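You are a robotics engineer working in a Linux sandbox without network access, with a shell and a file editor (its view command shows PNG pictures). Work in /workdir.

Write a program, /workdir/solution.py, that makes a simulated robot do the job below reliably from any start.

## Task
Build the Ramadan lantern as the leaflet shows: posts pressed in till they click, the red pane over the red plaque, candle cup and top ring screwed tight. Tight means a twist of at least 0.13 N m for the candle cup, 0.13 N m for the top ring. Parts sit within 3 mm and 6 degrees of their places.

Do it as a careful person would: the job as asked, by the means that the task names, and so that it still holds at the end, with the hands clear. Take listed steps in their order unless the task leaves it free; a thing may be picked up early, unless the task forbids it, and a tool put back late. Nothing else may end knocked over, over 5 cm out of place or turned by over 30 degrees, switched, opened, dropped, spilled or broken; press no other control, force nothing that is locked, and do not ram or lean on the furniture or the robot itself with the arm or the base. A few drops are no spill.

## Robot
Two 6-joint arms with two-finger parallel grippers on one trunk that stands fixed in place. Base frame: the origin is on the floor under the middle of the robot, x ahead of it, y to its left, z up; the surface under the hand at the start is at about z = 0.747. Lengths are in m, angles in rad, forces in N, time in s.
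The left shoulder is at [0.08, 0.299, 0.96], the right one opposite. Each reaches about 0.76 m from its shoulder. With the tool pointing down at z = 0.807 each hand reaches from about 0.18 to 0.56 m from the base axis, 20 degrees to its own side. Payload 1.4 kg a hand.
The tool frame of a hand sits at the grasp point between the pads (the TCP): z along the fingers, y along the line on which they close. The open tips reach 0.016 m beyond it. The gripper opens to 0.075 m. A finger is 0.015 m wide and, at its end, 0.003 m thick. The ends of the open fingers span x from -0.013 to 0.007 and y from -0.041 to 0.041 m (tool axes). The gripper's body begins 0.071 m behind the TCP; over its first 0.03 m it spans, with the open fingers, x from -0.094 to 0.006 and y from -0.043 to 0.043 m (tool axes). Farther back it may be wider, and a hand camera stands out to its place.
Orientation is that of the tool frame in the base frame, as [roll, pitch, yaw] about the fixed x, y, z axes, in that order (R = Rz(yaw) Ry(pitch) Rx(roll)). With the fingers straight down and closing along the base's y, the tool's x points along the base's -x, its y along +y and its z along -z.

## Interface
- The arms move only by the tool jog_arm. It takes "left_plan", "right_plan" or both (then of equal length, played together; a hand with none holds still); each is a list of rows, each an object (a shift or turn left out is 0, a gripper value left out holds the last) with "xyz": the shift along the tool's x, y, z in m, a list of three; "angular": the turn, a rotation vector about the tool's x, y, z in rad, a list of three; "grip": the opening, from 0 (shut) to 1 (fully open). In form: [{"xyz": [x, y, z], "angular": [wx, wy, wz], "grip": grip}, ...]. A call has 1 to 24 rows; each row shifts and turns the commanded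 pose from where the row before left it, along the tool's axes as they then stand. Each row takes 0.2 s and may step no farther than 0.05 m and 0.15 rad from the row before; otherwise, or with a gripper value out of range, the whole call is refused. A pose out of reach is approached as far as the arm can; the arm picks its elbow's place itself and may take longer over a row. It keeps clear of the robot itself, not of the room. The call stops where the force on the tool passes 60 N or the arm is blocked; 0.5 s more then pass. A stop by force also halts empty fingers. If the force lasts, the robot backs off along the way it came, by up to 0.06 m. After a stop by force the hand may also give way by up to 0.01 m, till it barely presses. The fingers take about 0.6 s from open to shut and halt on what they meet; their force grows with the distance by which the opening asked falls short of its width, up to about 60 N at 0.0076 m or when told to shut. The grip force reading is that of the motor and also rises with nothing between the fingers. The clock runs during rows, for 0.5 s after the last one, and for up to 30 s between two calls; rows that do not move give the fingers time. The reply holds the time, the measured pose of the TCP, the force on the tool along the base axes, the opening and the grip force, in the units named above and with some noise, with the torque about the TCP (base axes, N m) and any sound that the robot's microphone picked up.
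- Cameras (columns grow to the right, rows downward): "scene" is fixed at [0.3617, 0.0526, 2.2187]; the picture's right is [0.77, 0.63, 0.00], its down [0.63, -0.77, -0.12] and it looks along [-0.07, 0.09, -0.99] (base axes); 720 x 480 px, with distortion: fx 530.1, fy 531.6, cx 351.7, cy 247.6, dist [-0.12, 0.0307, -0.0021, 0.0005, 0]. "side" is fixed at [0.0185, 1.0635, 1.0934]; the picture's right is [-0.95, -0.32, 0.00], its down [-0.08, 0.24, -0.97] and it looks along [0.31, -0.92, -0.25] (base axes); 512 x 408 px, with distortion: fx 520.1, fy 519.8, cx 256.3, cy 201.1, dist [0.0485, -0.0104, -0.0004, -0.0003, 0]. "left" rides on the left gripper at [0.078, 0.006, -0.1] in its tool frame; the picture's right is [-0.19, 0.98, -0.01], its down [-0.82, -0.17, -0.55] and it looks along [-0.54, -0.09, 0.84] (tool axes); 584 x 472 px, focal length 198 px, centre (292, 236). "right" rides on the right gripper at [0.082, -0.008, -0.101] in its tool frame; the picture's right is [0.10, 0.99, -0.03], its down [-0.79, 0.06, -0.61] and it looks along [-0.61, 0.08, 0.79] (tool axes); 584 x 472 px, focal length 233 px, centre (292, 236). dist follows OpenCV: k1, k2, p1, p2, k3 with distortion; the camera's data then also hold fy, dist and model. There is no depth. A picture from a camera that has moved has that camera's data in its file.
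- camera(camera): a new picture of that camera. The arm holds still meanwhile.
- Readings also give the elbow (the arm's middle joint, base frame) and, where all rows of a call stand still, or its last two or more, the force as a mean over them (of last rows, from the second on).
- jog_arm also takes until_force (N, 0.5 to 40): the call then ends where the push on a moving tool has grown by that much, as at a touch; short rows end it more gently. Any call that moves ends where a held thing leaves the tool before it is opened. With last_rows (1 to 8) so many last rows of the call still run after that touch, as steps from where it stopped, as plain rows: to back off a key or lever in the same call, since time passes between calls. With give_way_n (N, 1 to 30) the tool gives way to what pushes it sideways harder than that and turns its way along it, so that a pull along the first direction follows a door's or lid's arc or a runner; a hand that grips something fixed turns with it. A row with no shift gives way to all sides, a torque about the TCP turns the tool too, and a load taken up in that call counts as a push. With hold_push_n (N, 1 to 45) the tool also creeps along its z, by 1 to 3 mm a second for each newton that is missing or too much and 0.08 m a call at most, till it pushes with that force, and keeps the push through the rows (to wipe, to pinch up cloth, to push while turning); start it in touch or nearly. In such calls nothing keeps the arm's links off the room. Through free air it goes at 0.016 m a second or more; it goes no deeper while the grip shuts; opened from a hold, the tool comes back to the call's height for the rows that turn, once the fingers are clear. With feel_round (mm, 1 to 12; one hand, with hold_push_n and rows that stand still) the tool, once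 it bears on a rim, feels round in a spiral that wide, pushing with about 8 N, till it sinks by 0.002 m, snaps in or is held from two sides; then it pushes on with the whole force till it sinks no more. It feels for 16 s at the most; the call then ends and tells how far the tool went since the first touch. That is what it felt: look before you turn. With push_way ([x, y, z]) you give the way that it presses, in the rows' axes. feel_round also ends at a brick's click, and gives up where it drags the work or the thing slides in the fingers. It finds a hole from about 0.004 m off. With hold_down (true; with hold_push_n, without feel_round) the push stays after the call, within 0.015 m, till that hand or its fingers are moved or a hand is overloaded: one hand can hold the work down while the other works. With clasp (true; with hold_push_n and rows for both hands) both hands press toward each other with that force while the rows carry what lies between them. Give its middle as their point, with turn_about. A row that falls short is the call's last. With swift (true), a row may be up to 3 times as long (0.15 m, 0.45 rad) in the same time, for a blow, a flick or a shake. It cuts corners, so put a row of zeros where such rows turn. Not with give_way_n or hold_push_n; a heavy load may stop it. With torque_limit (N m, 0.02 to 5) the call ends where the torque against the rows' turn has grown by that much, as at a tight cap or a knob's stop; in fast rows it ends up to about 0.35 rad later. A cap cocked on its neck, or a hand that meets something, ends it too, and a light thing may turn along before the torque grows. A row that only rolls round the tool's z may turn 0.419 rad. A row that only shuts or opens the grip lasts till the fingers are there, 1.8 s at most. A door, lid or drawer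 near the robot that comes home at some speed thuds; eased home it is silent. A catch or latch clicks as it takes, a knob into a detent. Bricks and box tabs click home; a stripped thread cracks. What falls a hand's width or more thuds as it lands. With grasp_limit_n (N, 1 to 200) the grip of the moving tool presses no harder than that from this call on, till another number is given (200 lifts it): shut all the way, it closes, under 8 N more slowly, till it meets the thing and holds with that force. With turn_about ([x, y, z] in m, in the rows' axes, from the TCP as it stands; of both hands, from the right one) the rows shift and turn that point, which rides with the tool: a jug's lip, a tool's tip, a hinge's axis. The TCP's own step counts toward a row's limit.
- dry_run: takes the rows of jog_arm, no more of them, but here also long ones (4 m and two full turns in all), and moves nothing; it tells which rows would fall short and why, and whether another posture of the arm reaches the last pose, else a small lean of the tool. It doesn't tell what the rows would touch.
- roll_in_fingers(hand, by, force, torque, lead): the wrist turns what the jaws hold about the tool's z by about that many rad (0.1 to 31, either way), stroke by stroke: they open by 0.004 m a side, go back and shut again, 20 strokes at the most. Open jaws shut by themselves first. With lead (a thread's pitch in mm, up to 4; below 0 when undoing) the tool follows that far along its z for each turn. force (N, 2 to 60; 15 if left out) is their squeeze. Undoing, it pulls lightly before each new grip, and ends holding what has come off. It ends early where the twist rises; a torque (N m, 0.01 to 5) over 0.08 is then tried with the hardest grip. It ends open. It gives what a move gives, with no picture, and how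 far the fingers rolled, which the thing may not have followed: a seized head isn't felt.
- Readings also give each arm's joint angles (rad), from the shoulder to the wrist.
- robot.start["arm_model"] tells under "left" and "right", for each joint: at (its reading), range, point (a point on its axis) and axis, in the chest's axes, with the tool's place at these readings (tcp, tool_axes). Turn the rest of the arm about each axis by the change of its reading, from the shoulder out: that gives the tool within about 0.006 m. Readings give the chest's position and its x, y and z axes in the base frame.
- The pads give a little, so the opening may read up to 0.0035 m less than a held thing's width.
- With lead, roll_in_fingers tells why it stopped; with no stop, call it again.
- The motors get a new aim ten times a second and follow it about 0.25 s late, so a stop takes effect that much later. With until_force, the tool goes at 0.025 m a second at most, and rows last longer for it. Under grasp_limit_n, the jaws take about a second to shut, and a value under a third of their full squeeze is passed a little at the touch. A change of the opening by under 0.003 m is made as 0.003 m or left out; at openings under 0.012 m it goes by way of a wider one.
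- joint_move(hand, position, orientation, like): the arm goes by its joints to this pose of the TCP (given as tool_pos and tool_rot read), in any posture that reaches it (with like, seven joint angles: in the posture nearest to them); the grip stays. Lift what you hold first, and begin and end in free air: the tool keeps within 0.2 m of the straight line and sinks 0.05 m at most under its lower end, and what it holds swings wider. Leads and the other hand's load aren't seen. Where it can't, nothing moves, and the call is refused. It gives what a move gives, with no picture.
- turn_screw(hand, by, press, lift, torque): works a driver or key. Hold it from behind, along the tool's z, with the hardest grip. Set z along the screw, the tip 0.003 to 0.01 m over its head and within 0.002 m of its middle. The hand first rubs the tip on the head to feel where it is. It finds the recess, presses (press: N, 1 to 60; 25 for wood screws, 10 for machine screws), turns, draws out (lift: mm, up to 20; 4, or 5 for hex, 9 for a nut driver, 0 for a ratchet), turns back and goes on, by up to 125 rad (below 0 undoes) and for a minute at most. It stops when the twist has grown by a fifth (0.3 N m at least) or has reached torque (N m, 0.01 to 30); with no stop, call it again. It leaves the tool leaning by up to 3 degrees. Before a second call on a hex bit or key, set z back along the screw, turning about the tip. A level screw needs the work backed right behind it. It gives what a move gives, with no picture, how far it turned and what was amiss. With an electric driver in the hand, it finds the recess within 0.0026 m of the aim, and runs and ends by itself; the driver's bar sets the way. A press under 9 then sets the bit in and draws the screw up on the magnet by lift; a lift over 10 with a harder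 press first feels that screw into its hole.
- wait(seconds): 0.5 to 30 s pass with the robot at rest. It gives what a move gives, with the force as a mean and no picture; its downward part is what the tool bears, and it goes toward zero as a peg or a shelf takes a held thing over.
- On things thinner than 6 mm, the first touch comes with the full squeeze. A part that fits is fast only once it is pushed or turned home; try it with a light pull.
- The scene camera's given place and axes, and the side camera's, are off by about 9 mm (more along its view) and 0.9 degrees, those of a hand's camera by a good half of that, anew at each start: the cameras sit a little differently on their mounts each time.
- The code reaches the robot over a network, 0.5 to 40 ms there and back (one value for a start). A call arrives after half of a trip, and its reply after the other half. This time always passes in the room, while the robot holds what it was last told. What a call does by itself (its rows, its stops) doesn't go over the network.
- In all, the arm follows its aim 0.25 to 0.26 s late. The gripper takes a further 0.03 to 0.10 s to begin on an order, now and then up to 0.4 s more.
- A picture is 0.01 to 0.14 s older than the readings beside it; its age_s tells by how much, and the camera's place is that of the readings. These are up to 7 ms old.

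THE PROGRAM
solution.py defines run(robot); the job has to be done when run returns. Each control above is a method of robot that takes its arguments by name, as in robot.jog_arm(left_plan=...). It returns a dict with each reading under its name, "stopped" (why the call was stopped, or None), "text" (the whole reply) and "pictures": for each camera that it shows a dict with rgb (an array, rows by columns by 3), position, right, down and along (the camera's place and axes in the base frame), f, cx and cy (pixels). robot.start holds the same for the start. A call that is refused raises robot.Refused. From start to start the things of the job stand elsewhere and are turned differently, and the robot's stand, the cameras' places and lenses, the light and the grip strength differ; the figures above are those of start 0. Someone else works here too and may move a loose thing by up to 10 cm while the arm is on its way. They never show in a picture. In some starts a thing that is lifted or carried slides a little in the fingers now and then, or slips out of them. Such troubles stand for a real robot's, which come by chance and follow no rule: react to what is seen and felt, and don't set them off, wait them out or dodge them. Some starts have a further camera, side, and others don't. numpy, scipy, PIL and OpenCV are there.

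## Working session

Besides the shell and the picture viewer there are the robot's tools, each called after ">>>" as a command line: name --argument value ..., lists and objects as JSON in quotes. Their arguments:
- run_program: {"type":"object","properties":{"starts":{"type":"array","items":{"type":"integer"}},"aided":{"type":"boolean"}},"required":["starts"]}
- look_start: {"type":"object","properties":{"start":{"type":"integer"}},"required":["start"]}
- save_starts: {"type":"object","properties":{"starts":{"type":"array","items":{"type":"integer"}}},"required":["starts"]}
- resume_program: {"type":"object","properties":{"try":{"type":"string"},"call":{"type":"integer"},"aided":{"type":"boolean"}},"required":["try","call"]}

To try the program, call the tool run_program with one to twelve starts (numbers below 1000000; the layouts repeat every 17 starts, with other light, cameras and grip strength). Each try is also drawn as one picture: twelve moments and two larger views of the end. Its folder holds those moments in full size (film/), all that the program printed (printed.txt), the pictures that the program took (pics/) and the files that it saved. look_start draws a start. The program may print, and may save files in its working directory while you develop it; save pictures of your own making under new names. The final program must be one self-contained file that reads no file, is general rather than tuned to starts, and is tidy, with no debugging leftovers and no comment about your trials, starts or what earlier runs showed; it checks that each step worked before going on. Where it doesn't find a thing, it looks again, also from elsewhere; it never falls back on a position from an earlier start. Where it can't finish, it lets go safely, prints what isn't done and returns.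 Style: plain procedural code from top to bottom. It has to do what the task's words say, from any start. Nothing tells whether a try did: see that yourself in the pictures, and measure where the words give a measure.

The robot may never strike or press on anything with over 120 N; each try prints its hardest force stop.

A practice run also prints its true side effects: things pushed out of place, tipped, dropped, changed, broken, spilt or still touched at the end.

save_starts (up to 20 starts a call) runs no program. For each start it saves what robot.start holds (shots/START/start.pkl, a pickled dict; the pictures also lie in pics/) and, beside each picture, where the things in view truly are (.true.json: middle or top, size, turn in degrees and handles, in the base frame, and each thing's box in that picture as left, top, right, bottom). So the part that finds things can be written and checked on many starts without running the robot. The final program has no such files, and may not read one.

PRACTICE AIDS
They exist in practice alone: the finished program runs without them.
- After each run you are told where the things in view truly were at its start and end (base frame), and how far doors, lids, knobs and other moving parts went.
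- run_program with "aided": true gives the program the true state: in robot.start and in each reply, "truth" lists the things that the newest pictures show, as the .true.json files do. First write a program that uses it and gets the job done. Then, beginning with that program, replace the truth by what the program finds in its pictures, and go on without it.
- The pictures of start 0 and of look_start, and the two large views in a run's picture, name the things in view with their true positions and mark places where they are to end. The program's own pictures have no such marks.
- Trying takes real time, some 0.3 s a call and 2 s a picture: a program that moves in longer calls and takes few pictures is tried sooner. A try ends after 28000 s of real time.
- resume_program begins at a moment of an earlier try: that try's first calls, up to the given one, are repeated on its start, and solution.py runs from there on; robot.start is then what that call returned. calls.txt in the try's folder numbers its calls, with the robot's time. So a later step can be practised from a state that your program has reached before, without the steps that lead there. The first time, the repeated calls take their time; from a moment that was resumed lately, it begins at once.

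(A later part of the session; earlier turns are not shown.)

```bash
cd /workdir && cat > tools/truth.py <<'E'
import json,glob
def truth(s):
    th={}
    for f in sorted(glob.glob(f'/workdir/shots/{s}/pics/*.true.json')):
        for t in json.load(open(f))['things']:
            th[(t['name'],tuple(t['centre']))]=t
    return [th[k] for k in sorted(th)]
E
python3 - <<'E'
import sys; sys.path.insert(0,'tools')
from truth import truth
for s in [0,17,34,51,4,21,38,55,72,7,24,41]:
    print(s,' '.join(f"{t['name'].replace('lantern ','').replace(' glass pane','').replace('corner ','')}({t['centre'][0]:.2f},{t['centre'][1]:.2f},{t['yaw']:.0f}{',t%d'%t['tilt'] if t['tilt'] else ''}{',s%.3f'%t['size'][0] if 'plinth' in t['name'] else ''})" for t in truth(s) if 'yaw' in t and not any(w in t['name'] for w in('board','tub','leaflet','shirt','post'))))
E
```

```text
0 blue(0.42,-0.21,86) candle cup(0.27,0.35,-63) green(0.31,-0.22,-100) candle(0.39,-0.15,-9) plinth(0.36,0.13,100,s0.124) roof(0.29,-0.07,28) red(0.23,-0.19,-107) top ring(0.40,0.59,19,t82) yellow(0.33,-0.24,83)
17 blue(0.42,-0.21,86) candle cup(0.27,0.35,-63) green(0.31,-0.22,-100) candle(0.39,-0.15,-9) plinth(0.36,0.13,100,s0.124) roof(0.29,-0.07,28) red(0.23,-0.19,-107) top ring(0.40,0.59,19,t82) yellow(0.33,-0.24,83)
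34 blue(0.42,-0.21,86) candle cup(0.27,0.35,-63) green(0.31,-0.22,-100) candle(0.39,-0.15,-9) plinth(0.36,0.13,100,s0.124) roof(0.29,-0.07,28) red(0.23,-0.19,-107) top ring(0.40,0.59,20,t82) yellow(0.33,-0.24,83)
51 blue(0.42,-0.21,86) candle cup(0.27,0.35,-63) green(0.31,-0.22,-100) candle(0.39,-0.15,-9) plinth(0.36,0.13,100,s0.124) roof(0.29,-0.07,28) red(0.23,-0.19,-107) top ring(0.40,0.59,18,t82) yellow(0.33,-0.24,83)
4 blue(0.72,0.15,-41) candle cup(0.27,0.51,-80) green(0.76,0.18,144) candle(0.75,0.22,-54) plinth(0.49,0.42,-51,s0.125) roof(0.55,0.18,93) red(0.63,0.02,-40) top ring(0.20,0.62,-74,t104) yellow(0.66,0.07,142)
21 blue(0.72,0.15,-41) candle cup(0.27,0.51,-80) green(0.76,0.18,144) candle(0.75,0.22,-54) plinth(0.49,0.42,-51,s0.125) roof(0.55,0.18,93) red(0.63,0.02,-40) top ring(0.20,0.62,-74,t104) yellow(0.66,0.07,142)
38 blue(0.72,0.15,-41) candle cup(0.27,0.51,-80) green(0.76,0.18,144) candle(0.75,0.22,-54) plinth(0.49,0.42,-51,s0.125) roof(0.55,0.18,93) red(0.63,0.02,-40) top ring(0.20,0.62,-74,t104) yellow(0.66,0.07,142)
55 blue(0.72,0.15,-41) candle cup(0.27,0.51,-80) green(0.76,0.18,144) candle(0.75,0.22,-54) plinth(0.49,0.42,-51,s0.125) roof(0.55,0.18,93) red(0.63,0.02,-40) top ring(0.20,0.62,-74,t104) yellow(0.66,0.07,142)
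72 blue(0.72,0.15,-41) candle cup(0.27,0.51,-80) green(0.76,0.18,144) candle(0.75,0.22,-54) plinth(0.49,0.42,-51,s0.125) roof(0.55,0.18,93) red(0.63,0.02,-40) top ring(0.20,0.62,-74,t104) yellow(0.66,0.07,142)
7 blue(0.49,-0.33,-80) candle cup(0.60,0.35,-152) green(0.45,-0.32,-89) candle(0.56,-0.18,135) plinth(0.51,0.13,114,s0.136) roof(0.32,-0.15,3,t7) red(0.39,-0.32,91) top ring(0.53,0.46,-114,t104) yellow(0.33,-0.32,91)
24 blue(0.49,-0.33,-80) candle cup(0.60,0.35,-152) green(0.45,-0.32,-89) candle(0.56,-0.18,135) plinth(0.51,0.13,114,s0.136) roof(0.32,-0.15,3,t7) red(0.39,-0.32,91) top ring(0.53,0.46,-114,t104) yellow(0.33,-0.32,91)
41 blue(0.49,-0.33,-80) candle cup(0.60,0.35,-152) green(0.45,-0.32,-89) candle(0.56,-0.18,135) plinth(0.51,0.13,114,s0.136) roof(0.32,-0.15,3,t7) red(0.39,-0.32,91) top ring(0.53,0.46,-114,t104) yellow(0.33,-0.32,91)
```

```bash
cd /workdir && python3 - <<'E'
import pickle,numpy as np
from scipy.spatial.transform import Rotation as Rot
np.set_printoptions(precision=4,suppress=True,linewidth=150)
def fk(m,q):
    T=np.eye(4); pts=[];ax=[]
    for i in range(7):
        a=np.array(m['axis'][i]);p=np.array(m['point'][i])
        pts.append(T[:3,:3]@p+T[:3,3]);ax.append(T[:3,:3]@a)
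        R=Rot.from_rotvec(a*(q[i]-m['at'][i])).as_matrix();S=np.eye(4);S[:3,:3]=R;S[:3,3]=p-R@p;T=T@S
    H=np.eye(4);H[:3,:3]=np.array(m['tool_axes']).T;H[:3,3]=m['tcp']
    return T@H,np.array(pts),np.array(ax)
for s in (0,4,9):
    d=pickle.load(open(f'shots/{s}/start.pkl','rb'))
    print(d['chest position'])
    for h in ('left','right'):
        T,p,a=fk(d['arm_model'][h],[0,0,0,np.pi/2,0,np.pi/2,0])
        if s==0: print(h);print(np.hstack([p,a]))
        print(T[:3].ravel())
# hand camera in the tool frame, at each start
for s in range(0,17,2):
    d=pickle.load(open(f'shots/{s}/start.pkl','rb'))
    for h in ('left','right'):
        R=Rot.from_euler('xyz',d[h+'_tool_rot']).as_matrix();p=d['pictures'][h]
        print(s,h,R.T@(p['position']-d[h+'_tool_pos']),R.T@p['right'],R.T@p['along'],p['f'],p.get('dist'))
E
```

```text
[-0.0, 0.0001, 0.9601]
left
[[ 0.06    0.3    -0.0409  0.      0.     -1.    ]
 [ 0.08    0.2999  0.     -0.0001  1.      0.    ]
 [ 0.08    0.2999  0.      0.      0.      0.    ]
 [ 0.08    0.3     0.264  -0.0001  1.      0.    ]
 [ 0.325   0.3     0.3239 -0.0001  1.      0.    ]
 [ 0.3989  0.3     0.3635 -0.0001 -0.      1.    ]
 [ 0.4343  0.3001  0.324  -1.      0.     -0.0001]]
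[ 0.0001  0.      1.      0.5652 -0.      1.     -0.      0.3    -1.     -0.      0.0001  0.2799]
right
[[ 0.06   -0.3    -0.0409  0.      0.      1.    ]
 [ 0.08   -0.3     0.      0.0001  1.      0.    ]
 [ 0.08   -0.3     0.      0.      0.      0.    ]
 [ 0.08   -0.3     0.264   0.0001  1.     -0.    ]
 [ 0.325  -0.3     0.3241  0.0001  1.     -0.    ]
 [ 0.3991 -0.3001  0.3635  0.0001 -0.     -1.0001]
 [ 0.4343 -0.3     0.324   1.      0.      0.    ]]
[ 0.0001 -0.0001  1.      0.5653 -0.      1.      0.     -0.3    -1.     -0.      0.      0.2801]
[-0.0002, 0.0002, 0.9602]
[-0.0001  0.      1.      0.5653 -0.      1.     -0.      0.3001 -1.     -0.0001 -0.      0.2799]
[ 0.0001 -0.0001  1.      0.5653  0.      1.      0.0001 -0.3    -1.      0.      0.0001  0.2801]
[-0.0001, -0.0, 0.9599]
[ 0.0001 -0.      1.      0.5652  0.      1.      0.      0.3    -1.      0.0001  0.0001  0.2801]
[-0.0002  0.0001  1.      0.5653 -0.      1.     -0.0001 -0.3001 -1.     -0.     -0.0002  0.2798]
0 left [ 0.0771  0.0071 -0.1007] [-0.1902  0.9816 -0.0129] [-0.5385 -0.0934  0.8374] 198.5 None
0 right [ 0.0816 -0.006  -0.1012] [ 0.0955  0.995  -0.0279] [-0.6087  0.0807  0.7892] 233.3 None
2 left [ 0.0781  0.0069 -0.1027] [-0.1225  0.9903 -0.0656] [-0.6183 -0.0244  0.7856] 213.3 None
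2 right [ 0.0877 -0.0113 -0.1054] [0.167  0.986  0.0013] [-0.6549  0.11    0.7477] 196.9 None
4 left [ 0.0814  0.0071 -0.1062] [-0.069   0.9926  0.1003] [-0.6256 -0.1214  0.7706] 227.2 None
4 right [ 0.0812 -0.0077 -0.0998] [0.0443 0.9991 0.0066] [-0.6616  0.0245  0.7494] 225.5 None
6 left [ 0.0838  0.0039 -0.1051] [-0.1697  0.9853 -0.0198] [-0.6446 -0.0957  0.7585] 211.4 None
6 right [ 0.0811 -0.0004 -0.1038] [0.1056 0.9944 0.0014] [-0.6539  0.0683  0.7535] 191.1 None
8 left [ 0.0845  0.0102 -0.1023] [-0.1616  0.9863  0.0308] [-0.6139 -0.1249  0.7794] 192.8 None
8 right [ 0.0776 -0.0106 -0.1021] [ 0.0035  0.9988 -0.0488] [-0.6542  0.0392  0.7554] 208.0 None
10 left [ 0.0801  0.0091 -0.1034] [-0.0443  0.999  -0.0055] [-0.6431 -0.0243  0.7653] 223.8 None
10 right [ 0.0801 -0.0005 -0.1062] [ 0.0753  0.9965 -0.0363] [-0.6459  0.0765  0.7595] 211.4 None
12 left [ 0.0838  0.013  -0.1059] [0.0151 0.9998 0.0091] [-0.6761  0.0035  0.7368] 195.3 None
12 right [ 0.0803 -0.0123 -0.1045] [ 0.035   0.9964 -0.0776] [-0.6381  0.082   0.7656] 193.4 None
14 left [ 0.08    0.0067 -0.1061] [-0.1712  0.9849  0.0265] [-0.5482 -0.1177  0.828 ] 222.9 None
14 right [ 0.081  -0.0109 -0.102 ] [0.1271 0.9893 0.0714] [-0.5805  0.0158  0.8141] 190.1 None
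16 left [ 0.0804  0.0077 -0.1056] [-0.0161  0.9999 -0.0083] [-0.554  -0.002   0.8325] 210.6 None
16 right [ 0.0763 -0.0115 -0.1013] [ 0.155   0.9874 -0.0326] [-0.6315  0.1243  0.7653] 185.9 None
```

```bash
cd /workdir && mkdir -p dev && cat > dev/base.py <<'E'
import pickle
import numpy as np
import cv2
from scipy.spatial.transform import Rotation as Rot

UP = np.array([0.0, 0.0, 1.0])
FOOT = {'left': np.array([0.06, 0.3, 0.96]), 'right': np.array([0.06, -0.3, 0.96])}
WRIST = np.array([-0.044, 0.0, -0.1663])
TOOL_AXES = np.array([[0.0, 0.0, 1.0], [0.0, 1.0, 0.0], [-1.0, 0.0, 0.0]])
UPPER, FORE, FORE_BEND = 0.264, np.hypot(0.245, 0.06), np.arctan2(0.06, 0.245)
Q_LOW = np.array([-2.58, -1.536, 0.035, -1.536, -1.536, -2.059])
Q_HIGH = np.array([2.58, 2.059, 3.054, 1.536, 1.536, 2.059])

def rx(a):
    c, s = np.cos(a), np.sin(a)
    return np.array([[1, 0, 0], [0, c, -s], [0, s, c]])
def ry(a):
    c, s = np.cos(a), np.sin(a)
    return np.array([[c, 0, s], [0, 1, 0], [-s, 0, c]])
def rz(a):
    c, s = np.cos(a), np.sin(a)
    return np.array([[c, -s, 0], [s, c, 0], [0, 0, 1]])
def pose(R=np.eye(3), p=(0, 0, 0)):
    T = np.eye(4); T[:3, :3] = R; T[:3, 3] = p
    return T
def shift(x, y, z):
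    return pose(p=(x, y, z))
def inv(T):
    return pose(T[:3, :3].T, -T[:3, :3].T @ T[:3, 3])
def apply(T, P):
    return np.asarray(P) @ T[:3, :3].T + T[:3, 3]
def rotvec(R):
    return Rot.from_matrix(R).as_rotvec()
def rotmat(v):
    return cv2.Rodrigues(np.asarray(v, float))[0]
def wrap(a, period=2 * np.pi):
    return (a + period / 2) % period - period / 2

def fk(hand, q):
    R = rz(q[0]); p = FOOT[hand] + R @ [0.02, 0, 0]
    R = R @ ry(q[1]); p = p + R @ [0, 0, UPPER]
    R = R @ ry(q[2] - np.pi / 2); p = p + R @ [0.245, 0, 0.06]
    R = R @ ry(q[3]); p = p + R @ [0.074, 0, 0]
    R = R @ rz(q[4]) @ rx(q[5]) @ TOOL_AXES
    return pose(R, p - R @ WRIST)

def ik(hand, T, margin=0.03):
    w = apply(T, WRIST) - FOOT[hand]
    az = np.arctan2(w[1], w[0])
    M = rz(-az) @ T[:3, :3] @ TOOL_AXES.T
    pitch, yaw, roll = np.arctan2(-M[2, 0], M[0, 0]), np.arcsin(np.clip(M[1, 0], -1, 1)), np.arctan2(-M[1, 2], M[1, 1])
    r, h = np.hypot(w[0], w[1]) - 0.02 - 0.074 * np.cos(pitch), w[2] + 0.074 * np.sin(pitch)
    c = (r * r + h * h - UPPER ** 2 - FORE ** 2) / (2 * UPPER * FORE)
    if abs(c) > 1: return None
    bend = np.arccos(c)
    q1 = np.arctan2(r, h) - np.arctan2(FORE * np.sin(bend), UPPER + FORE * c)
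    q2 = bend + FORE_BEND
    q = np.array([az, q1, q2, pitch - q1 - q2 + np.pi / 2, yaw, roll])
    return q if np.all(q > Q_LOW + margin) and np.all(q < Q_HIGH - margin) else None

def down(heading, tilt=0.0, roll=0.0):
    """fingers down, leaning forward by tilt toward heading, then rolled"""
    return rz(heading) @ ry(np.pi / 2 - tilt) @ rx(roll) @ TOOL_AXES

S = {'robot': None, 'last': None, 'aim': {}, 'log': []}
def read_pose(hand, r=None):
    r = r or S['last']
    return pose(Rot.from_euler('xyz', r[hand + '_tool_rot']).as_matrix(), r[hand + '_tool_pos'])
def read_q(hand, r=None):
    j = (r or S['last'])[hand + '_joint angles']; s = -1 if hand == 'left' else 1
    return np.array([s * j[0], j[1], j[3], j[4], j[5] - np.pi / 2, s * j[6]])
def begin(robot):
    S['robot'] = robot; S['last'] = robot.start
    if 'left_tool_pos' not in robot.start: S['last'] = robot.wait(seconds=0.5)
    for h in FOOT: S['aim'][h] = read_pose(h)
def rows_to(A, poses):
    rows = []
    for B in poses:
        D = inv(A) @ B
        rows.append({'xyz': D[:3, 3].tolist(), 'angular': rotvec(D[:3, :3]).tolist()}); A = B
    return rows
def line(A, B, step=0.04, turn=0.12):
    v = rotvec(A[:3, :3].T @ B[:3, :3]); d = B[:3, 3] - A[:3, 3]
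    n = int(max(1, np.ceil(np.linalg.norm(d) / step), np.ceil(np.linalg.norm(v) / turn)))
    return [pose(A[:3, :3] @ rotmat(v * k / n), A[:3, 3] + d * k / n) for k in range(1, n + 1)]
def jog(hand, rows, **kw):
    S['last'] = S['robot'].jog_arm(**{hand + '_plan': rows}, **kw)
    return S['last']
def follow(hand, poses, still=0, **kw):
    rows = rows_to(S['aim'][hand], poses) + [{'xyz': [0, 0, 0]}] * still
    for i in range(0, len(rows), 24):
        r = jog(hand, rows[i:i + 24], **kw)
        if r['stopped']:
            print('STOP', hand, r['stopped']); S['aim'][hand] = read_pose(hand); return r
    S['aim'][hand] = poses[-1]
    return r
def move(hand, T, step=0.04, turn=0.12, still=0, **kw):
    return follow(hand, line(S['aim'][hand], T, step, turn), still, **kw)
def swing(hand, T, still=0):
    A = S['aim'][hand]; qa = ik(hand, A, -0.1); qb = ik(hand, T)
    if qb is None: print('unreachable', T[:3, 3]); return None
    if qa is None: qa = read_q(hand)
    for n in range(1, 200):
        ps = [fk(hand, qa + (qb - qa) * k / n) for k in range(1, n + 1)]
        rows = rows_to(A, ps)
        if all(np.linalg.norm(r['xyz']) < 0.045 and np.linalg.norm(r['angular']) < 0.14 for r in rows): break
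    return follow(hand, ps, still)
def grip(hand, w, **kw):
    return jog(hand, [{'grip': float(np.clip(w / 0.075, 0, 1))}], **kw)
def snap(cam, tag=''):
    r = S['robot'].camera(camera=cam); p = r['pictures'][cam]
    S['log'].append({'cam': cam, 'tag': tag, 'pic': p, 'truth': r.get('truth'), 'read': {k: v for k, v in S['last'].items() if k not in ('pictures', 'truth', 'text')}})
    return p
def cam_pose(p):
    u, _, vt = np.linalg.svd(np.column_stack([p['right'], p['down'], p['along']]))
    return pose(u @ vt, p['position'])
def dump():
    pickle.dump(S['log'], open('log.pkl', 'wb'))
def things(r=None):
    out = {}
    for t in (r or S['robot'].start)['truth']:
        out.setdefault(t['name'].replace('lantern ', '').replace(' glass pane', '').replace('corner ', '').replace('candle cup', 'cup').replace('top ', ''), []).append(t)
    return out
def heading(hand, p):
    return np.arctan2(p[1] - FOOT[hand][1], p[0] - FOOT[hand][0])
def brief(hand, tag=''):
    r = S['last']
    extra = {k: v for k, v in r.items() if not k.startswith(('left', 'right', 'chest')) and k not in ('text', 'pictures', 'truth', 'time', 'arm_model') and v is not None}
    print(tag, 't', r['time'], 'p', r[hand + '_tool_pos'], 'F', r.get(hand + '_mean force', r[hand + '_force']), 'M', r[hand + '_wrist_torque'], 'w', r[hand + '_width'], 'g', r[hand + '_grasp_force'], extra or '')
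E
cat > dev/x1.py <<'E'
def run(robot):
    begin(robot); th = things()
    mount = {h: inv(read_pose(h)) @ cam_pose(robot.start['pictures'][h]) for h in FOOT}
    swing('right', pose(down(-0.8), [0.25, -0.48, 1.0]))
    h = 'left'
    for w in (0.075, 0.05, 0.02, 0.0, 0.075):
        grip(h, w); snap(h, 'fingers')
    rng = np.random.default_rng(1)
    pl = np.array(th['plinth'][0]['centre'])
    n = 0
    while n < 45:
        p = np.array([rng.uniform(0.25, 0.44), rng.uniform(-0.1, 0.55), rng.uniform(0.94, 1.05)])
        T = pose(down(heading(h, p), rng.uniform(0, 0.6)) @ rx(rng.uniform(-0.3, 0.3)) @ rz(rng.uniform(-1.7, 1.7)), p)
        if ik(h, T, 0.1) is None: continue
        swing(h, T, still=2); snap(h, 'survey'); n += 1
    snap('scene')
    dump()
E
cat dev/base.py dev/x1.py > solution.py; python3 - <<'E'
exec(open('/workdir/dev/base.py').read())
d=pickle.load(open('/workdir/shots/4/start.pkl','rb'))
for h in FOOT: print(ik(h,read_pose(h,d)).round(3),read_q(h,d).round(3),(fk(h,read_q(h,d))-read_pose(h,d))[:3,3])
E
```

```text
[1.368 0.304 1.496 1.335 0.006 1.367] [1.368 0.305 1.496 1.337 0.007 1.367] [-0.00010235 -0.00045686 -0.00028602]
[ 0.911  0.59   1.078  1.474 -0.     0.909] [0.909 0.588 1.08  1.473 0.    0.908] [ 0.00037298 -0.00044852  0.00019207]
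```

>>> run_program --starts '[0,17,10]' --aided true

```text
start 0: the program ran to its end; ended at 164 s after 107 calls; force stops 0; side effects: none; picture: runs/004_start0/film.png
truly, at the start (base frame, m): lantern plinth middle [0.357, 0.129, 0.761], turned 100.0 degrees; lantern candle middle [0.394, -0.147, 0.788], turned -9.0 degrees; red glass pane middle [0.232, -0.193, 0.809], turned -107.0 degrees; blue glass pane middle [0.422, -0.215, 0.809], turned 86.0 degrees; yellow glass pane middle [0.331, -0.239, 0.809], turned 83.0 degrees; green glass pane middle [0.309, -0.222, 0.809], turned -100.0 degrees; lantern roof middle [0.287, -0.075, 0.8], turned 28.0 degrees; candle cup middle [0.265, 0.347, 0.773], turned -63.0 degrees; corner post middle [0.239, 0.555, 0.816], turned -89.0 degrees; corner post middle [0.242, 0.469, 0.815], turned -99.0 degrees; corner post middle [0.292, 0.574, 0.815], turned 98.0 degrees; corner post middle [0.328, 0.484, 0.815], turned 78.0 degrees; top ring middle [0.4, 0.588, 0.76], turned 19.0 degrees; post board middle [0.345, 0.463, 0.758], turned -89.0 degrees; pane board middle [0.355, -0.173, 0.762], turned -97.0 degrees; lantern leaflet middle [0.604, 0.169, 0.88], turned -89.0 degrees
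truly, at the end (base frame, m): lantern plinth middle [0.357, 0.129, 0.761], turned 100.0 degrees; lantern candle middle [0.394, -0.147, 0.788], turned -9.0 degrees; red glass pane middle [0.232, -0.193, 0.809], turned -107.0 degrees; blue glass pane middle [0.422, -0.215, 0.809], turned 86.0 degrees; yellow glass pane middle [0.331, -0.239, 0.809], turned 83.0 degrees; green glass pane middle [0.309, -0.222, 0.809], turned -100.0 degrees; lantern roof middle [0.287, -0.075, 0.8], turned 28.0 degrees; candle cup middle [0.265, 0.347, 0.773], turned -63.0 degrees; corner post middle [0.239, 0.555, 0.816], turned -89.0 degrees; corner post middle [0.242, 0.469, 0.815], turned -99.0 degrees; corner post middle [0.292, 0.574, 0.815], turned 98.0 degrees; corner post middle [0.328, 0.484, 0.815], turned 78.0 degrees; top ring middle [0.4, 0.588, 0.76], turned 19.0 degrees; post board middle [0.345, 0.463, 0.758], turned -89.0 degrees; small yellow t-shirt middle [0.327, 0.738, 0.784], its own corners (two of the hem, then the upper outer ends) [[0.408, 0.69, 0.753], [0.234, 0.661, 0.756], [0.26, 0.731, 0.752], [0.348, 0.742, 0.752]], the middle of its top edge [0.261, 0.752, 0.753], 18% lying open; washing tub middle [0.335, 0.729, 0.789], turned 3.0 degrees

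start 17: the program ran to its end; ended at 162 s after 107 calls; force stops 0; side effects: none; picture: runs/004_start17/film.png
truly, at the start (base frame, m): lantern plinth middle [0.357, 0.129, 0.761], turned 100.0 degrees; lantern candle middle [0.394, -0.147, 0.788], turned -9.0 degrees; red glass pane middle [0.232, -0.193, 0.809], turned -107.0 degrees; blue glass pane middle [0.422, -0.215, 0.809], turned 86.0 degrees; yellow glass pane middle [0.331, -0.239, 0.809], turned 83.0 degrees; green glass pane middle [0.309, -0.222, 0.809], turned -100.0 degrees; lantern roof middle [0.287, -0.075, 0.8], turned 28.0 degrees; candle cup middle [0.265, 0.347, 0.773], turned -63.0 degrees; corner post middle [0.239, 0.555, 0.816], turned -89.0 degrees; corner post middle [0.242, 0.469, 0.815], turned -99.0 degrees; corner post middle [0.292, 0.574, 0.815], turned 98.0 degrees; corner post middle [0.328, 0.484, 0.815], turned 78.0 degrees; top ring middle [0.402, 0.587, 0.76], turned 19.0 degrees; post board middle [0.345, 0.463, 0.758], turned -89.0 degrees; pane board middle [0.355, -0.173, 0.762], turned -97.0 degrees; lantern leaflet middle [0.604, 0.169, 0.88], turned -89.0 degrees
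truly, at the end (base frame, m): lantern plinth middle [0.357, 0.129, 0.761], turned 100.0 degrees; lantern candle middle [0.394, -0.147, 0.788], turned -9.0 degrees; red glass pane middle [0.232, -0.193, 0.809], turned -107.0 degrees; blue glass pane middle [0.422, -0.215, 0.809], turned 86.0 degrees; yellow glass pane middle [0.331, -0.239, 0.809], turned 83.0 degrees; green glass pane middle [0.309, -0.222, 0.809], turned -100.0 degrees; lantern roof middle [0.287, -0.075, 0.8], turned 28.0 degrees; candle cup middle [0.265, 0.347, 0.773], turned -63.0 degrees; corner post middle [0.239, 0.555, 0.816], turned -89.0 degrees; corner post middle [0.242, 0.469, 0.815], turned -99.0 degrees; corner post middle [0.292, 0.574, 0.815], turned 98.0 degrees; corner post middle [0.328, 0.484, 0.815], turned 78.0 degrees; top ring middle [0.402, 0.587, 0.76], turned 19.0 degrees; post board middle [0.345, 0.463, 0.758], turned -89.0 degrees; small yellow t-shirt middle [0.327, 0.738, 0.784], its own corners (two of the hem, then the upper outer ends) [[0.408, 0.69, 0.753], [0.234, 0.661, 0.756], [0.26, 0.731, 0.752], [0.348, 0.742, 0.752]], the middle of its top edge [0.261, 0.752, 0.753], 18% lying open; washing tub middle [0.335, 0.729, 0.789], turned 3.0 degrees

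start 10: the program ran to its end; ended at 161 s after 107 calls; force stops 0; side effects: none; picture: runs/004_start10/film.png
truly, at the start (base frame, m): lantern plinth middle [0.406, 0.001, 0.772], turned -164.0 degrees; lantern candle middle [0.414, -0.229, 0.801], turned -62.0 degrees; red glass pane middle [0.468, -0.346, 0.824], turned 95.0 degrees; blue glass pane middle [0.385, -0.339, 0.824], turned 89.0 degrees; yellow glass pane middle [0.329, -0.364, 0.824], turned -75.0 degrees; green glass pane middle [0.302, -0.354, 0.824], turned -87.0 degrees; lantern roof middle [0.303, -0.195, 0.814], turned 20.0 degrees; candle cup middle [0.494, 0.236, 0.785], turned 14.0 degrees; corner post middle [0.28, 0.468, 0.832], turned -90.0 degrees; corner post middle [0.261, 0.411, 0.831], turned 163.0 degrees; corner post middle [0.352, 0.468, 0.832], turned -90.0 degrees; corner post middle [0.376, 0.395, 0.831], turned 100.0 degrees; top ring middle [0.482, 0.369, 0.777], turned -158.0 degrees; post board middle [0.393, 0.364, 0.769], turned -90.0 degrees; pane board middle [0.401, -0.289, 0.773], turned -85.0 degrees; lantern leaflet middle [0.665, -0.01, 0.889], turned -90.0 degrees
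truly, at the end (base frame, m): lantern plinth middle [0.406, 0.001, 0.772], turned -164.0 degrees; lantern candle middle [0.414, -0.229, 0.801], turned -62.0 degrees; red glass pane middle [0.468, -0.346, 0.824], turned 95.0 degrees; blue glass pane middle [0.385, -0.339, 0.824], turned 89.0 degrees; yellow glass pane middle [0.329, -0.364, 0.824], turned -75.0 degrees; green glass pane middle [0.302, -0.354, 0.824], turned -87.0 degrees; lantern roof middle [0.303, -0.195, 0.814], turned 20.0 degrees; candle cup middle [0.494, 0.236, 0.785], turned 14.0 degrees; corner post middle [0.28, 0.468, 0.832], turned -90.0 degrees; corner post middle [0.261, 0.411, 0.831], turned 163.0 degrees; corner post middle [0.352, 0.468, 0.832], turned -90.0 degrees; corner post middle [0.376, 0.395, 0.831], turned 100.0 degrees; top ring middle [0.482, 0.369, 0.777], turned -158.0 degrees; small yellow t-shirt middle [0.392, 0.643, 0.793], its own corners (two of the hem, then the upper outer ends) [[0.472, 0.592, 0.762], [0.297, 0.567, 0.765], [0.324, 0.637, 0.761], [0.413, 0.646, 0.761]], the middle of its top edge [0.326, 0.658, 0.762], 18% lying open; washing tub middle [0.4, 0.633, 0.798], turned 2.0 degrees; post board middle [0.393, 0.364, 0.769], turned -90.0 degrees
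```

```bash
cd /workdir && cat > tools/v.py <<'E'
import pickle,cv2,numpy as np
def log(run): return pickle.load(open(f'/workdir/runs/{run}/log.pkl','rb'))
def grid(ims,cols,path,scale=1,labels=None):
    out=[]
    for i,im in enumerate(ims):
        im=cv2.resize(np.ascontiguousarray(im),None,fx=scale,fy=scale,interpolation=cv2.INTER_CUBIC if scale>1 else cv2.INTER_AREA)
        cv2.putText(im,str(labels[i] if labels else i),(4,14),0,0.5,(255,255,0),1); out.append(im)
    h=max(i.shape[0] for i in out);w=max(i.shape[1] for i in out)
    out=[np.pad(i,((0,h-i.shape[0]),(0,w-i.shape[1]),(0,0))) for i in out]
    while len(out)%cols: out.append(out[0]*0)
    cv2.imwrite(path,np.vstack([np.hstack(out[i:i+cols]) for i in range(0,len(out),cols)])[...,::-1])
E
cat > tools/ba.py <<'E'
import sys; sys.path.insert(0,'/workdir/tools')
from v import *
exec(open('/workdir/dev/base.py').read())
from scipy.optimize import least_squares
from scipy.sparse import lil_matrix, csr_matrix
from scipy.sparse.linalg import spsolve
np.set_printoptions(precision=2,suppress=True,linewidth=170)
def solve(run):
    L=[e for e in log(run) if e['tag']=='survey']
    ims=np.array([e['pic']['rgb'] for e in L]); g=ims.mean(3)
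    hand=(np.percentile(g,85,axis=0)<62)&(np.arange(472)[:,None]>190)
    mask=(~(cv2.dilate(hand.astype(np.uint8),np.ones((9,9)))>0)).astype(np.uint8)
    sift=cv2.SIFT_create(contrastThreshold=0.015)
    K=[];D=[]
    for im in ims:
        k,d=sift.detectAndCompute(cv2.cvtColor(im,cv2.COLOR_RGB2GRAY),mask); K.append(np.array([x.pt for x in k])-0.25+0.5);D.append(d)
    f=L[0]['pic']['f']; C=[cam_pose(e['pic']) for e in L]
    N=[(k-[292,236])/f for k in K]
    par={}
    def find(a):
        while par.setdefault(a,a)!=a: a=par[a]
        return a
    bf=cv2.BFMatcher()
    for i in range(len(L)):
        for j in range(i):
            m=[(a.queryIdx,a.trainIdx) for a,b in bf.knnMatch(D[i],D[j],k=2) if a.distance<0.75*b.distance]
            if len(m)<15: continue
            m=np.array(m);a=N[i][m[:,0]];b=N[j][m[:,1]]
            ok=np.linalg.norm(a-b,axis=1)>0.02
            A=np.c_[a,np.ones(len(a))]@C[i][:3,:3].T;B=np.c_[b,np.ones(len(a))]@C[j][:3,:3].T
            t=C[i][:3,3]-C[j][:3,3];n=np.cross(A,t);n/=np.linalg.norm(n,axis=1)[:,None]
            ok&=np.abs((n*B).sum(1))/np.linalg.norm(B,axis=1)<0.15
            if ok.sum()<15: continue
            m=m[ok];E,inl=cv2.findEssentialMat(a[ok],b[ok],np.eye(3),cv2.RANSAC,0.999,0.8/f)
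            if inl is None or inl.sum()<15: continue
            for p,q in m[inl.ravel()>0]: par[find((i,p))]=find((j,q))
    tr={}
    for a in list(par): tr.setdefault(find(a),[]).append(a)
    P=[];O=[]
    for t in tr.values():
        if len(t)<3 or len({a for a,_ in t})<len(t): continue
        A=np.zeros((3,3));b=np.zeros(3)
        for i,p in t:
            d=C[i][:3,:3]@np.r_[N[i][p],1];d/=np.linalg.norm(d);M=np.eye(3)-np.outer(d,d);A+=M;b+=M@C[i][:3,3]
        X=np.linalg.solve(A+1e-9*np.eye(3),b)
        if min(apply(inv(C[i]),X)[2] for i,_ in t)<0.05 or np.linalg.norm(X-C[t[0][0]][:3,3])>1.5: continue
        for i,p in t: O.append((i,len(P),*N[i][p]))
        P.append(X)
    P=np.array(P);O=np.array(O);ci=O[:,0].astype(int);pi=O[:,1].astype(int);uv=O[:,2:]
    R=np.array([c[:3,:3] for c in C]);t=np.array([c[:3,3] for c in C]);R0=R.copy();t0=t.copy();nc=len(C);intr=np.array([1.0,0,0,0])
    for it in range(50):
        Xc=np.einsum('nji,nj->ni',R[ci],P[pi]-t[ci]);z=Xc[:,2:];pr=Xc[:,:2]/z;r2=(pr**2).sum(1)[:,None]
        r=(pr*intr[0]+intr[1:3]+intr[3]*pr*r2-uv)*f
        c=max(0.5,10*0.8**it);w=1/np.sqrt(1+(r**2).sum(1)/c**2)
        Jp=np.zeros((len(z),2,3));Jp[:,0,0]=Jp[:,1,1]=1/z[:,0];Jp[:,:,2]=-pr/z;Jp*=f
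        JX=np.einsum('nab,ncb->nac',Jp,R[ci]);Jr=np.cross(Jp,Xc[:,None,:])
        Ji=np.stack([pr,np.tile([1,0],(len(z),1)),np.tile([0,1],(len(z),1)),pr*r2],2)*f*(it>30)
        blocks=np.concatenate([-JX,Jr,JX,Ji],2)*w[:,None,None]
        cols=np.concatenate([ci[:,None]*6+np.arange(6),nc*6+pi[:,None]*3+np.arange(3),np.tile(nc*6+len(P)*3+np.arange(4),(len(z),1))],1)
        J=csr_matrix((blocks.ravel(),(np.repeat(np.arange(2*len(z)),13),np.repeat(cols[:,None,:],2,1).ravel())))
        from scipy.sparse import diags
        pw=np.r_[np.tile([1e3]*3+[10]*3,nc),np.zeros(len(P)*3+4)]
        pr_=np.r_[np.c_[t-t0,[rotvec(a.T@b) for a,b in zip(R0,R)]].ravel(),np.zeros(len(P)*3+4)]
        H=J.T@J; d=-spsolve((H+diags(pw+H.diagonal()*1e-7+np.r_[np.zeros(nc*6),np.full(len(P)*3,100.),[1]*4])).tocsc(),J.T@(r*w[:,None]).ravel()+pw*pr_)
        dc=d[:nc*6].reshape(-1,6);t=t+dc[:,:3];R=np.array([a@rotmat(b) for a,b in zip(R,dc[:,3:])]);P=P+d[nc*6:-4].reshape(-1,3);intr=intr+d[-4:]
    e=np.linalg.norm(r,axis=1);cnt=np.bincount(ci[e<1],minlength=nc)
    print(run,'pts',len(P),'obs',len(O),'med',np.median(e),'intr',intr[0],intr[1:3]*f,intr[3],cnt)
    pickle.dump({'C':[pose(a,b) for a,b in zip(R,t)],'C0':C,'P':P,'cnt':cnt,'T0':[read_pose(x['cam'],x['read']) for x in L],'q':[read_q(x['cam'],x['read']) for x in L],'good':np.bincount(pi[e<0.7],minlength=len(P)),'hand':L[0]['cam']},open(f'/workdir/runs/{run}/ba.pkl','wb'))
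if __name__=='__main__':
    for r in sys.argv[1:]: solve(r)
E
time python3 tools/ba.py 004_start0 004_start17 004_start10; python3 - <<'E'
import sys; sys.path.insert(0,'/workdir/tools')
from v import *
L=log('004_start0'); grid([L[i]['pic']['rgb'] for i in (2,3,5,6,7,8)],3,'/workdir/view/a.png',0.85)
E
```

```text
004_start0 pts 1267 obs 6924 med 0.23792139450976924 intr 1.0030891431123856 [-0.05 -0.14] 0.0006739935845234383 [ 65 214  48  79  42  96 166  88  72 117 198 111 148 291 145 245 178  95 170 119 157 128  98  91 122 215 139 321 126 281 199  72 217  28 153  85  52  85 157  91 151 112
  89  82   9]
004_start17 pts 1394 obs 7804 med 0.24641781807840912 intr 1.0006078656417918 [ 0.01 -0.03] 0.00046572933903093545 [ 76 203  44  93  31 115 196 119  88 128 242 133 184 257 191 257 203 105 217 139 181 151 115  98 156 262 155 254 164 299 183  58 249  35 159 120  87  92 233 120 186 144
 116  99  33]
004_start10 pts 863 obs 4151 med 0.22848641258075347 intr 1.0012048056381833 [0.07 0.05] 0.0001573683437043252 [ 58  49  23  23  24  70 163 102 117 103 196  12 179  70 126  58 150  24  93  50 103  92  22  34 111 173 139 112 123  51  37  26 125  33  26  88  52  22 146 112 151  10
  36  10  43]
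real	6m2.933s
user	6m34.247s
sys	0m8.786s
```

View /workdir/view/a.png

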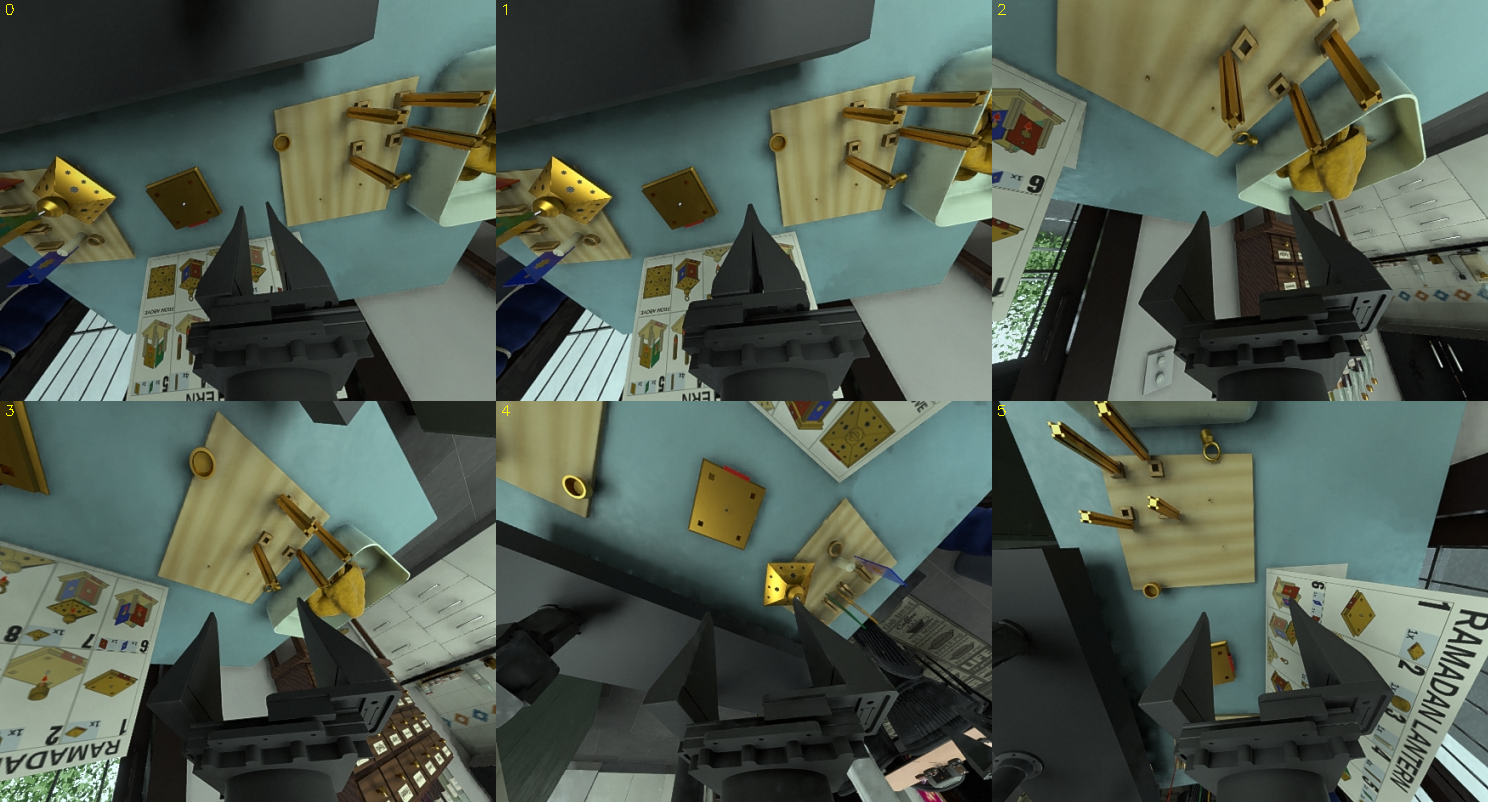

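```bash
cd /workdir && cat > tools/kin.py <<'E'
import sys; sys.path.insert(0,'/workdir/tools')
from v import *
exec(open('/workdir/dev/base.py').read())
from scipy.optimize import least_squares
np.set_printoptions(precision=2,suppress=True,linewidth=170)
def chain(hand,q,dl=np.zeros(5)):
    R=rz(q[0]);p0=FOOT[hand];p1=p0+R@[0.02+dl[0],dl[4],0];ax=[UP,R[:,1],R[:,1],R[:,1]]
    R=R@ry(q[1]);p2=p1+R@[0,0,UPPER+dl[1]]
    R=R@ry(q[2]-np.pi/2);p3=p2+R@[0.245+dl[2],0,0.06]
    R=R@ry(q[3]);p4=p3+R@[0.074+dl[3],0,0];ax.append(R[:,2])
    R=R@rz(q[4]);ax.append(R[:,0]);R=R@rx(q[5])@TOOL_AXES
    T=pose(R,p4-R@WRIST);ps=[p0,p1,p2,p3,p4,p4]
    ms=[(1,1.2,(p1+p2)/2),(2,0.9,(p2+p3)/2),(3,0.45,(p3+p4)/2),(4,0.35,p4+R[:,2]*0.02),(5,0.65,p4+R[:,2]*0.08)]
    tau=np.array([sum(np.cross(c-ps[j],-9.81*m*UP)@ax[j] for k,m,c in ms if k>=j) for j in range(6)])
    return T,tau
def fit(run):
    B=pickle.load(open(f'/workdir/runs/{run}/ba.pkl','rb'));h=B['hand']
    Q=np.array([ik(h,T,-0.1) for T in B['T0']]);dq=np.sign(np.diff(Q,axis=0,prepend=Q[:1]))
    M0=inv(B['T0'][0])@B['C0'][0];ok=np.where(B['cnt']>45)[0]
    tau=np.array([chain(h,q)[1] for q in Q])
    print(run,'tau mean',tau.mean(0),'sd',tau.std(0))
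    groups={'world':7,'mount':6,'off':6,'flex':6,'back':6,'gain':6,'len':5,'gsign':6,'sin':6,'cos':6}
    def unpack(x,use):
        o={};i=0
        for g,n in groups.items():
            if g in use: o[g]=x[i:i+n];i+=n
            else: o[g]=np.zeros(n)
        return o
    def res(x,use,raw=False):
        o=unpack(x,use);r=[]
        for i in ok:
            q=Q[i]+o['off']+o['flex']*tau[i]+o['back']*dq[i]+o['gain']*(Q[i]-Q.mean(0))+o['gsign']*np.tanh(tau[i]/0.05)+o['sin']*np.sin(Q[i])+o['cos']*np.cos(Q[i])
            C=chain(h,q,o['len'])[0]@M0@pose(rotmat(o['mount'][3:]),o['mount'][:3])
            Cm=B['C'][i].copy();Cm[:3,3]=(Cm[:3,3]-[.3,.3,.9])*(1+o['world'][6]);Cm=shift(.3,.3,.9)@pose(rotmat(o['world'][3:6]),o['world'][:3])@Cm
            r.append(np.r_[(C[:3,3]-Cm[:3,3])*1000,rotvec(C[:3,:3]@Cm[:3,:3].T)*300])
        if raw: return np.array(r)
        return np.r_[np.ravel(r),x*5]
    b=['world','mount']
    for use in (b,b+['off'],b+['off','flex'],b+['off','flex','back'],b+['off','flex','gsign'],b+['off','flex','gain'],b+['off','flex','len'],b+['off','flex','back','gain','gsign'],b+['off','flex','back','gain','gsign','len']):
        s=least_squares(res,np.zeros(sum(groups[g] for g in use)),args=(use,),loss='soft_l1',max_nfev=15)
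        r=res(s.x,use,True);print(use[2:],'rms mm',np.sqrt((r[:,:3]**2).mean(0)),'deg',np.sqrt((r[:,3:]**2).mean(0))/300*57.3)
        if len(use) in (4,7,8):
            for g,v in unpack(s.x,use).items():
                if g in use: print('      ',g,v*1000)
if __name__=='__main__':
    for r in sys.argv[1:]: fit(r)
E
time python3 tools/kin.py 004_start0 004_start17 004_start10
```

```text
004_start0 tau mean [ 0.    5.47  5.12  0.47 -0.01  0.  ] sd [0.   2.16 0.22 0.21 0.1  0.  ]
[] rms mm [1.54 1.59 4.06] deg [1.48 0.84 0.39]
['off'] rms mm [0.74 0.91 0.67] deg [0.18 0.19 0.17]
['off', 'flex'] rms mm [1.52 1.16 0.77] deg [0.15 0.17 0.17]
       world [-19.     6.05 -13.68  15.76  39.5    6.17  50.23]
       mount [ -0.78  -6.75 -12.81  -6.51   2.67  -3.57]
       off [-7.71 -2.9   4.   16.42 22.19 -4.23]
       flex [-0.    1.43  7.33  1.77  7.53  0.  ]
['off', 'flex', 'back'] rms mm [0.71 0.89 0.53] deg [0.1  0.14 0.13]
['off', 'flex', 'gsign'] rms mm [0.74 0.91 0.53] deg [0.1  0.13 0.15]
['off', 'flex', 'gain'] rms mm [1.17 0.98 0.91] deg [0.13 0.2  0.12]
['off', 'flex', 'len'] rms mm [0.64 0.75 0.5 ] deg [0.1  0.14 0.15]
['off', 'flex', 'back', 'gain', 'gsign'] rms mm [0.85 0.88 0.6 ] deg [0.1  0.17 0.12]
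       world [-18.23   6.15 -10.86  16.43  40.84   6.43  49.1 ]
       mount [ -0.64  -6.55 -13.02  -7.14   2.35  -4.17]
       off [-7.93  4.99  2.88 17.78 23.47 -4.54]
       flex [-0.   -0.29  4.75  3.78  1.47 -0.  ]
       back [-0.9  -0.18  0.4   0.13 -0.31  0.13]
       gain [ -1.79  -2.79 -13.32  -2.32  -3.54  -0.59]
       gsign [0.   4.99 2.88 7.67 2.32 0.  ]
['off', 'flex', 'back', 'gain', 'gsign', 'len'] rms mm [0.66 0.83 0.49] deg [0.1  0.13 0.12]
       world [-31.42   6.01  -3.94  16.41  40.98   7.05 -11.49]
       mount [  0.44   1.5  -11.07  -6.82   2.5   -4.24]
       off [-7.58  3.2   6.24 20.94 23.36 -4.69]
       flex [0.   0.9  2.27 8.88 3.56 0.  ]
       back [-0.95 -0.17  0.11  0.06 -0.13  0.07]
       gain [ -1.25   1.68   1.43   5.48 -10.77  -0.69]
       len [  0.3  -17.75 -17.31  -5.64   0.01]
       gsign [-0.    3.2   6.24  5.06  0.71  0.  ]
004_start17 tau mean [ 0.    5.47  5.12  0.47 -0.01 -0.  ] sd [0.   2.16 0.22 0.21 0.1  0.  ]
[] rms mm [1.48 1.28 3.81] deg [1.44 0.78 0.3 ]
['off'] rms mm [0.51 0.69 0.43] deg [0.15 0.15 0.11]
['off', 'flex'] rms mm [0.51 0.7  0.4 ] deg [0.06 0.09 0.11]
       world [-9.54  8.15 -9.73 14.05 39.32 23.89 12.98]
       mount [-2.03 -2.25  8.21  5.72 -1.3  -3.12]
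       off [15.83  3.95 -7.79 50.31 23.   -2.39]
       flex [-0.    0.75  1.52  6.89 22.01  0.  ]
['off', 'flex', 'back'] rms mm [0.5  0.7  0.39] deg [0.06 0.08 0.09]
['off', 'flex', 'gsign'] rms mm [0.5  0.71 0.4 ] deg [0.06 0.08 0.11]
['off', 'flex', 'gain'] rms mm [0.52 0.69 0.4 ] deg [0.06 0.08 0.1 ]
['off', 'flex', 'len'] rms mm [0.39 0.51 0.39] deg [0.06 0.08 0.11]
['off', 'flex', 'back', 'gain', 'gsign'] rms mm [0.5  0.68 0.39] deg [0.06 0.08 0.09]
       world [-9.75  6.55 -9.51 14.06 39.15 16.78 11.51]
       mount [-2.03 -1.99  8.11  5.46 -1.35 -2.99]
       off [ 8.97  2.03 -2.88 48.12 22.78 -2.25]
       flex [ 0.    0.48  1.67  5.57 13.37 -0.  ]
       back [-0.9  -0.25  0.23  0.15 -0.66 -0.34]
       gain [ 1.24  0.28 -3.37 -1.82 -0.65 -0.1 ]
       gsign [-0.    2.03 -2.88  1.58  0.44  0.  ]
['off', 'flex', 'back', 'gain', 'gsign', 'len'] rms mm [0.41 0.57 0.31] deg [0.06 0.08 0.09]
       world [ -46.03    3.76   -1.35   14.25   39.06    8.01 -148.05]
       mount [-0.23 20.61 10.21  5.47 -1.46 -2.73]
       off [ 0.79  3.95 19.6  -3.81 22.54 -1.97]
       flex [ 0.   -0.22  2.31 13.52  9.06  0.  ]
       back [-0.89 -0.14  0.24  0.14 -0.63 -0.33]
       gain [ 1.22 16.13  7.18  8.49 -2.75 -0.11]
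       len [ -1.5  -43.99 -42.86 -11.3   -0.21]
       gsign [-0.    3.95 19.6   1.49  0.5   0.  ]
004_start10 tau mean [ 0.    5.48  5.12  0.47 -0.01 -0.  ] sd [0.   2.16 0.22 0.21 0.1  0.  ]
[] rms mm [1.22 0.74 2.27] deg [0.34 0.2  0.13]
['off'] rms mm [0.65 0.61 0.84] deg [0.16 0.12 0.13]
['off', 'flex'] rms mm [0.67 0.56 0.67] deg [0.07 0.12 0.11]
       world [ 8.56  2.41 -8.93  1.8  -7.95 10.01 13.69]
       mount [ -2.86   2.22   5.41 -10.49  -0.19   2.27]
       off [ 12.2    5.38  36.11 -37.02   7.77   1.6 ]
       flex [ 0.    0.54 -5.67 11.54 24.11  0.  ]
['off', 'flex', 'back'] rms mm [0.66 0.57 0.68] deg [0.08 0.11 0.1 ]
['off', 'flex', 'gsign'] rms mm [0.69 0.55 0.66] deg [0.08 0.12 0.11]
['off', 'flex', 'gain'] rms mm [0.64 0.57 0.68] deg [0.07 0.12 0.09]
['off', 'flex', 'len'] rms mm [0.54 0.49 0.59] deg [0.07 0.11 0.11]
['off', 'flex', 'back', 'gain', 'gsign'] rms mm [0.65 0.58 0.68] deg [0.08 0.11 0.09]
       world [ 8.61 -0.34 -8.63  1.42 -8.11 -0.5  11.94]
       mount [ -2.85   2.68   5.31 -10.48  -0.23   2.26]
       off [  1.41  -7.94  25.84 -22.28   6.94   1.61]
       flex [  0.     4.24  -8.16  12.25 -54.77   0.  ]
       back [-0.49 -1.02  0.21  0.09  0.08  0.03]
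       gain [ -0.93 -26.86  -2.95  -1.05 -35.59   0.82]
       gsign [  0.    -7.94  25.84 -17.32   1.38   0.  ]
['off', 'flex', 'back', 'gain', 'gsign', 'len'] rms mm [0.47 0.44 0.56] deg [0.08 0.1  0.09]
       world [ -49.82   -0.09    7.4     1.29   -7.87   -1.12 -225.74]
       mount [ -3.1   34.25  11.29 -10.62   0.37   1.36]
       off [ -1.47  -0.54  51.44 -88.3    7.83   0.55]
       flex [ -0.     1.72  -4.18   9.61 -36.76  -0.  ]
       back [-0.57 -1.15  0.21 -0.04  0.07  0.02]
       gain [ -0.82 -10.68  -5.26  -3.29 -26.11   0.75]
       len [ -5.84 -61.69 -60.84 -16.4    0.9 ]
       gsign [ -0.    -0.54  51.44 -22.35   1.18   0.  ]
real	4m11.935s
user	4m18.007s
sys	0m0.132s
```

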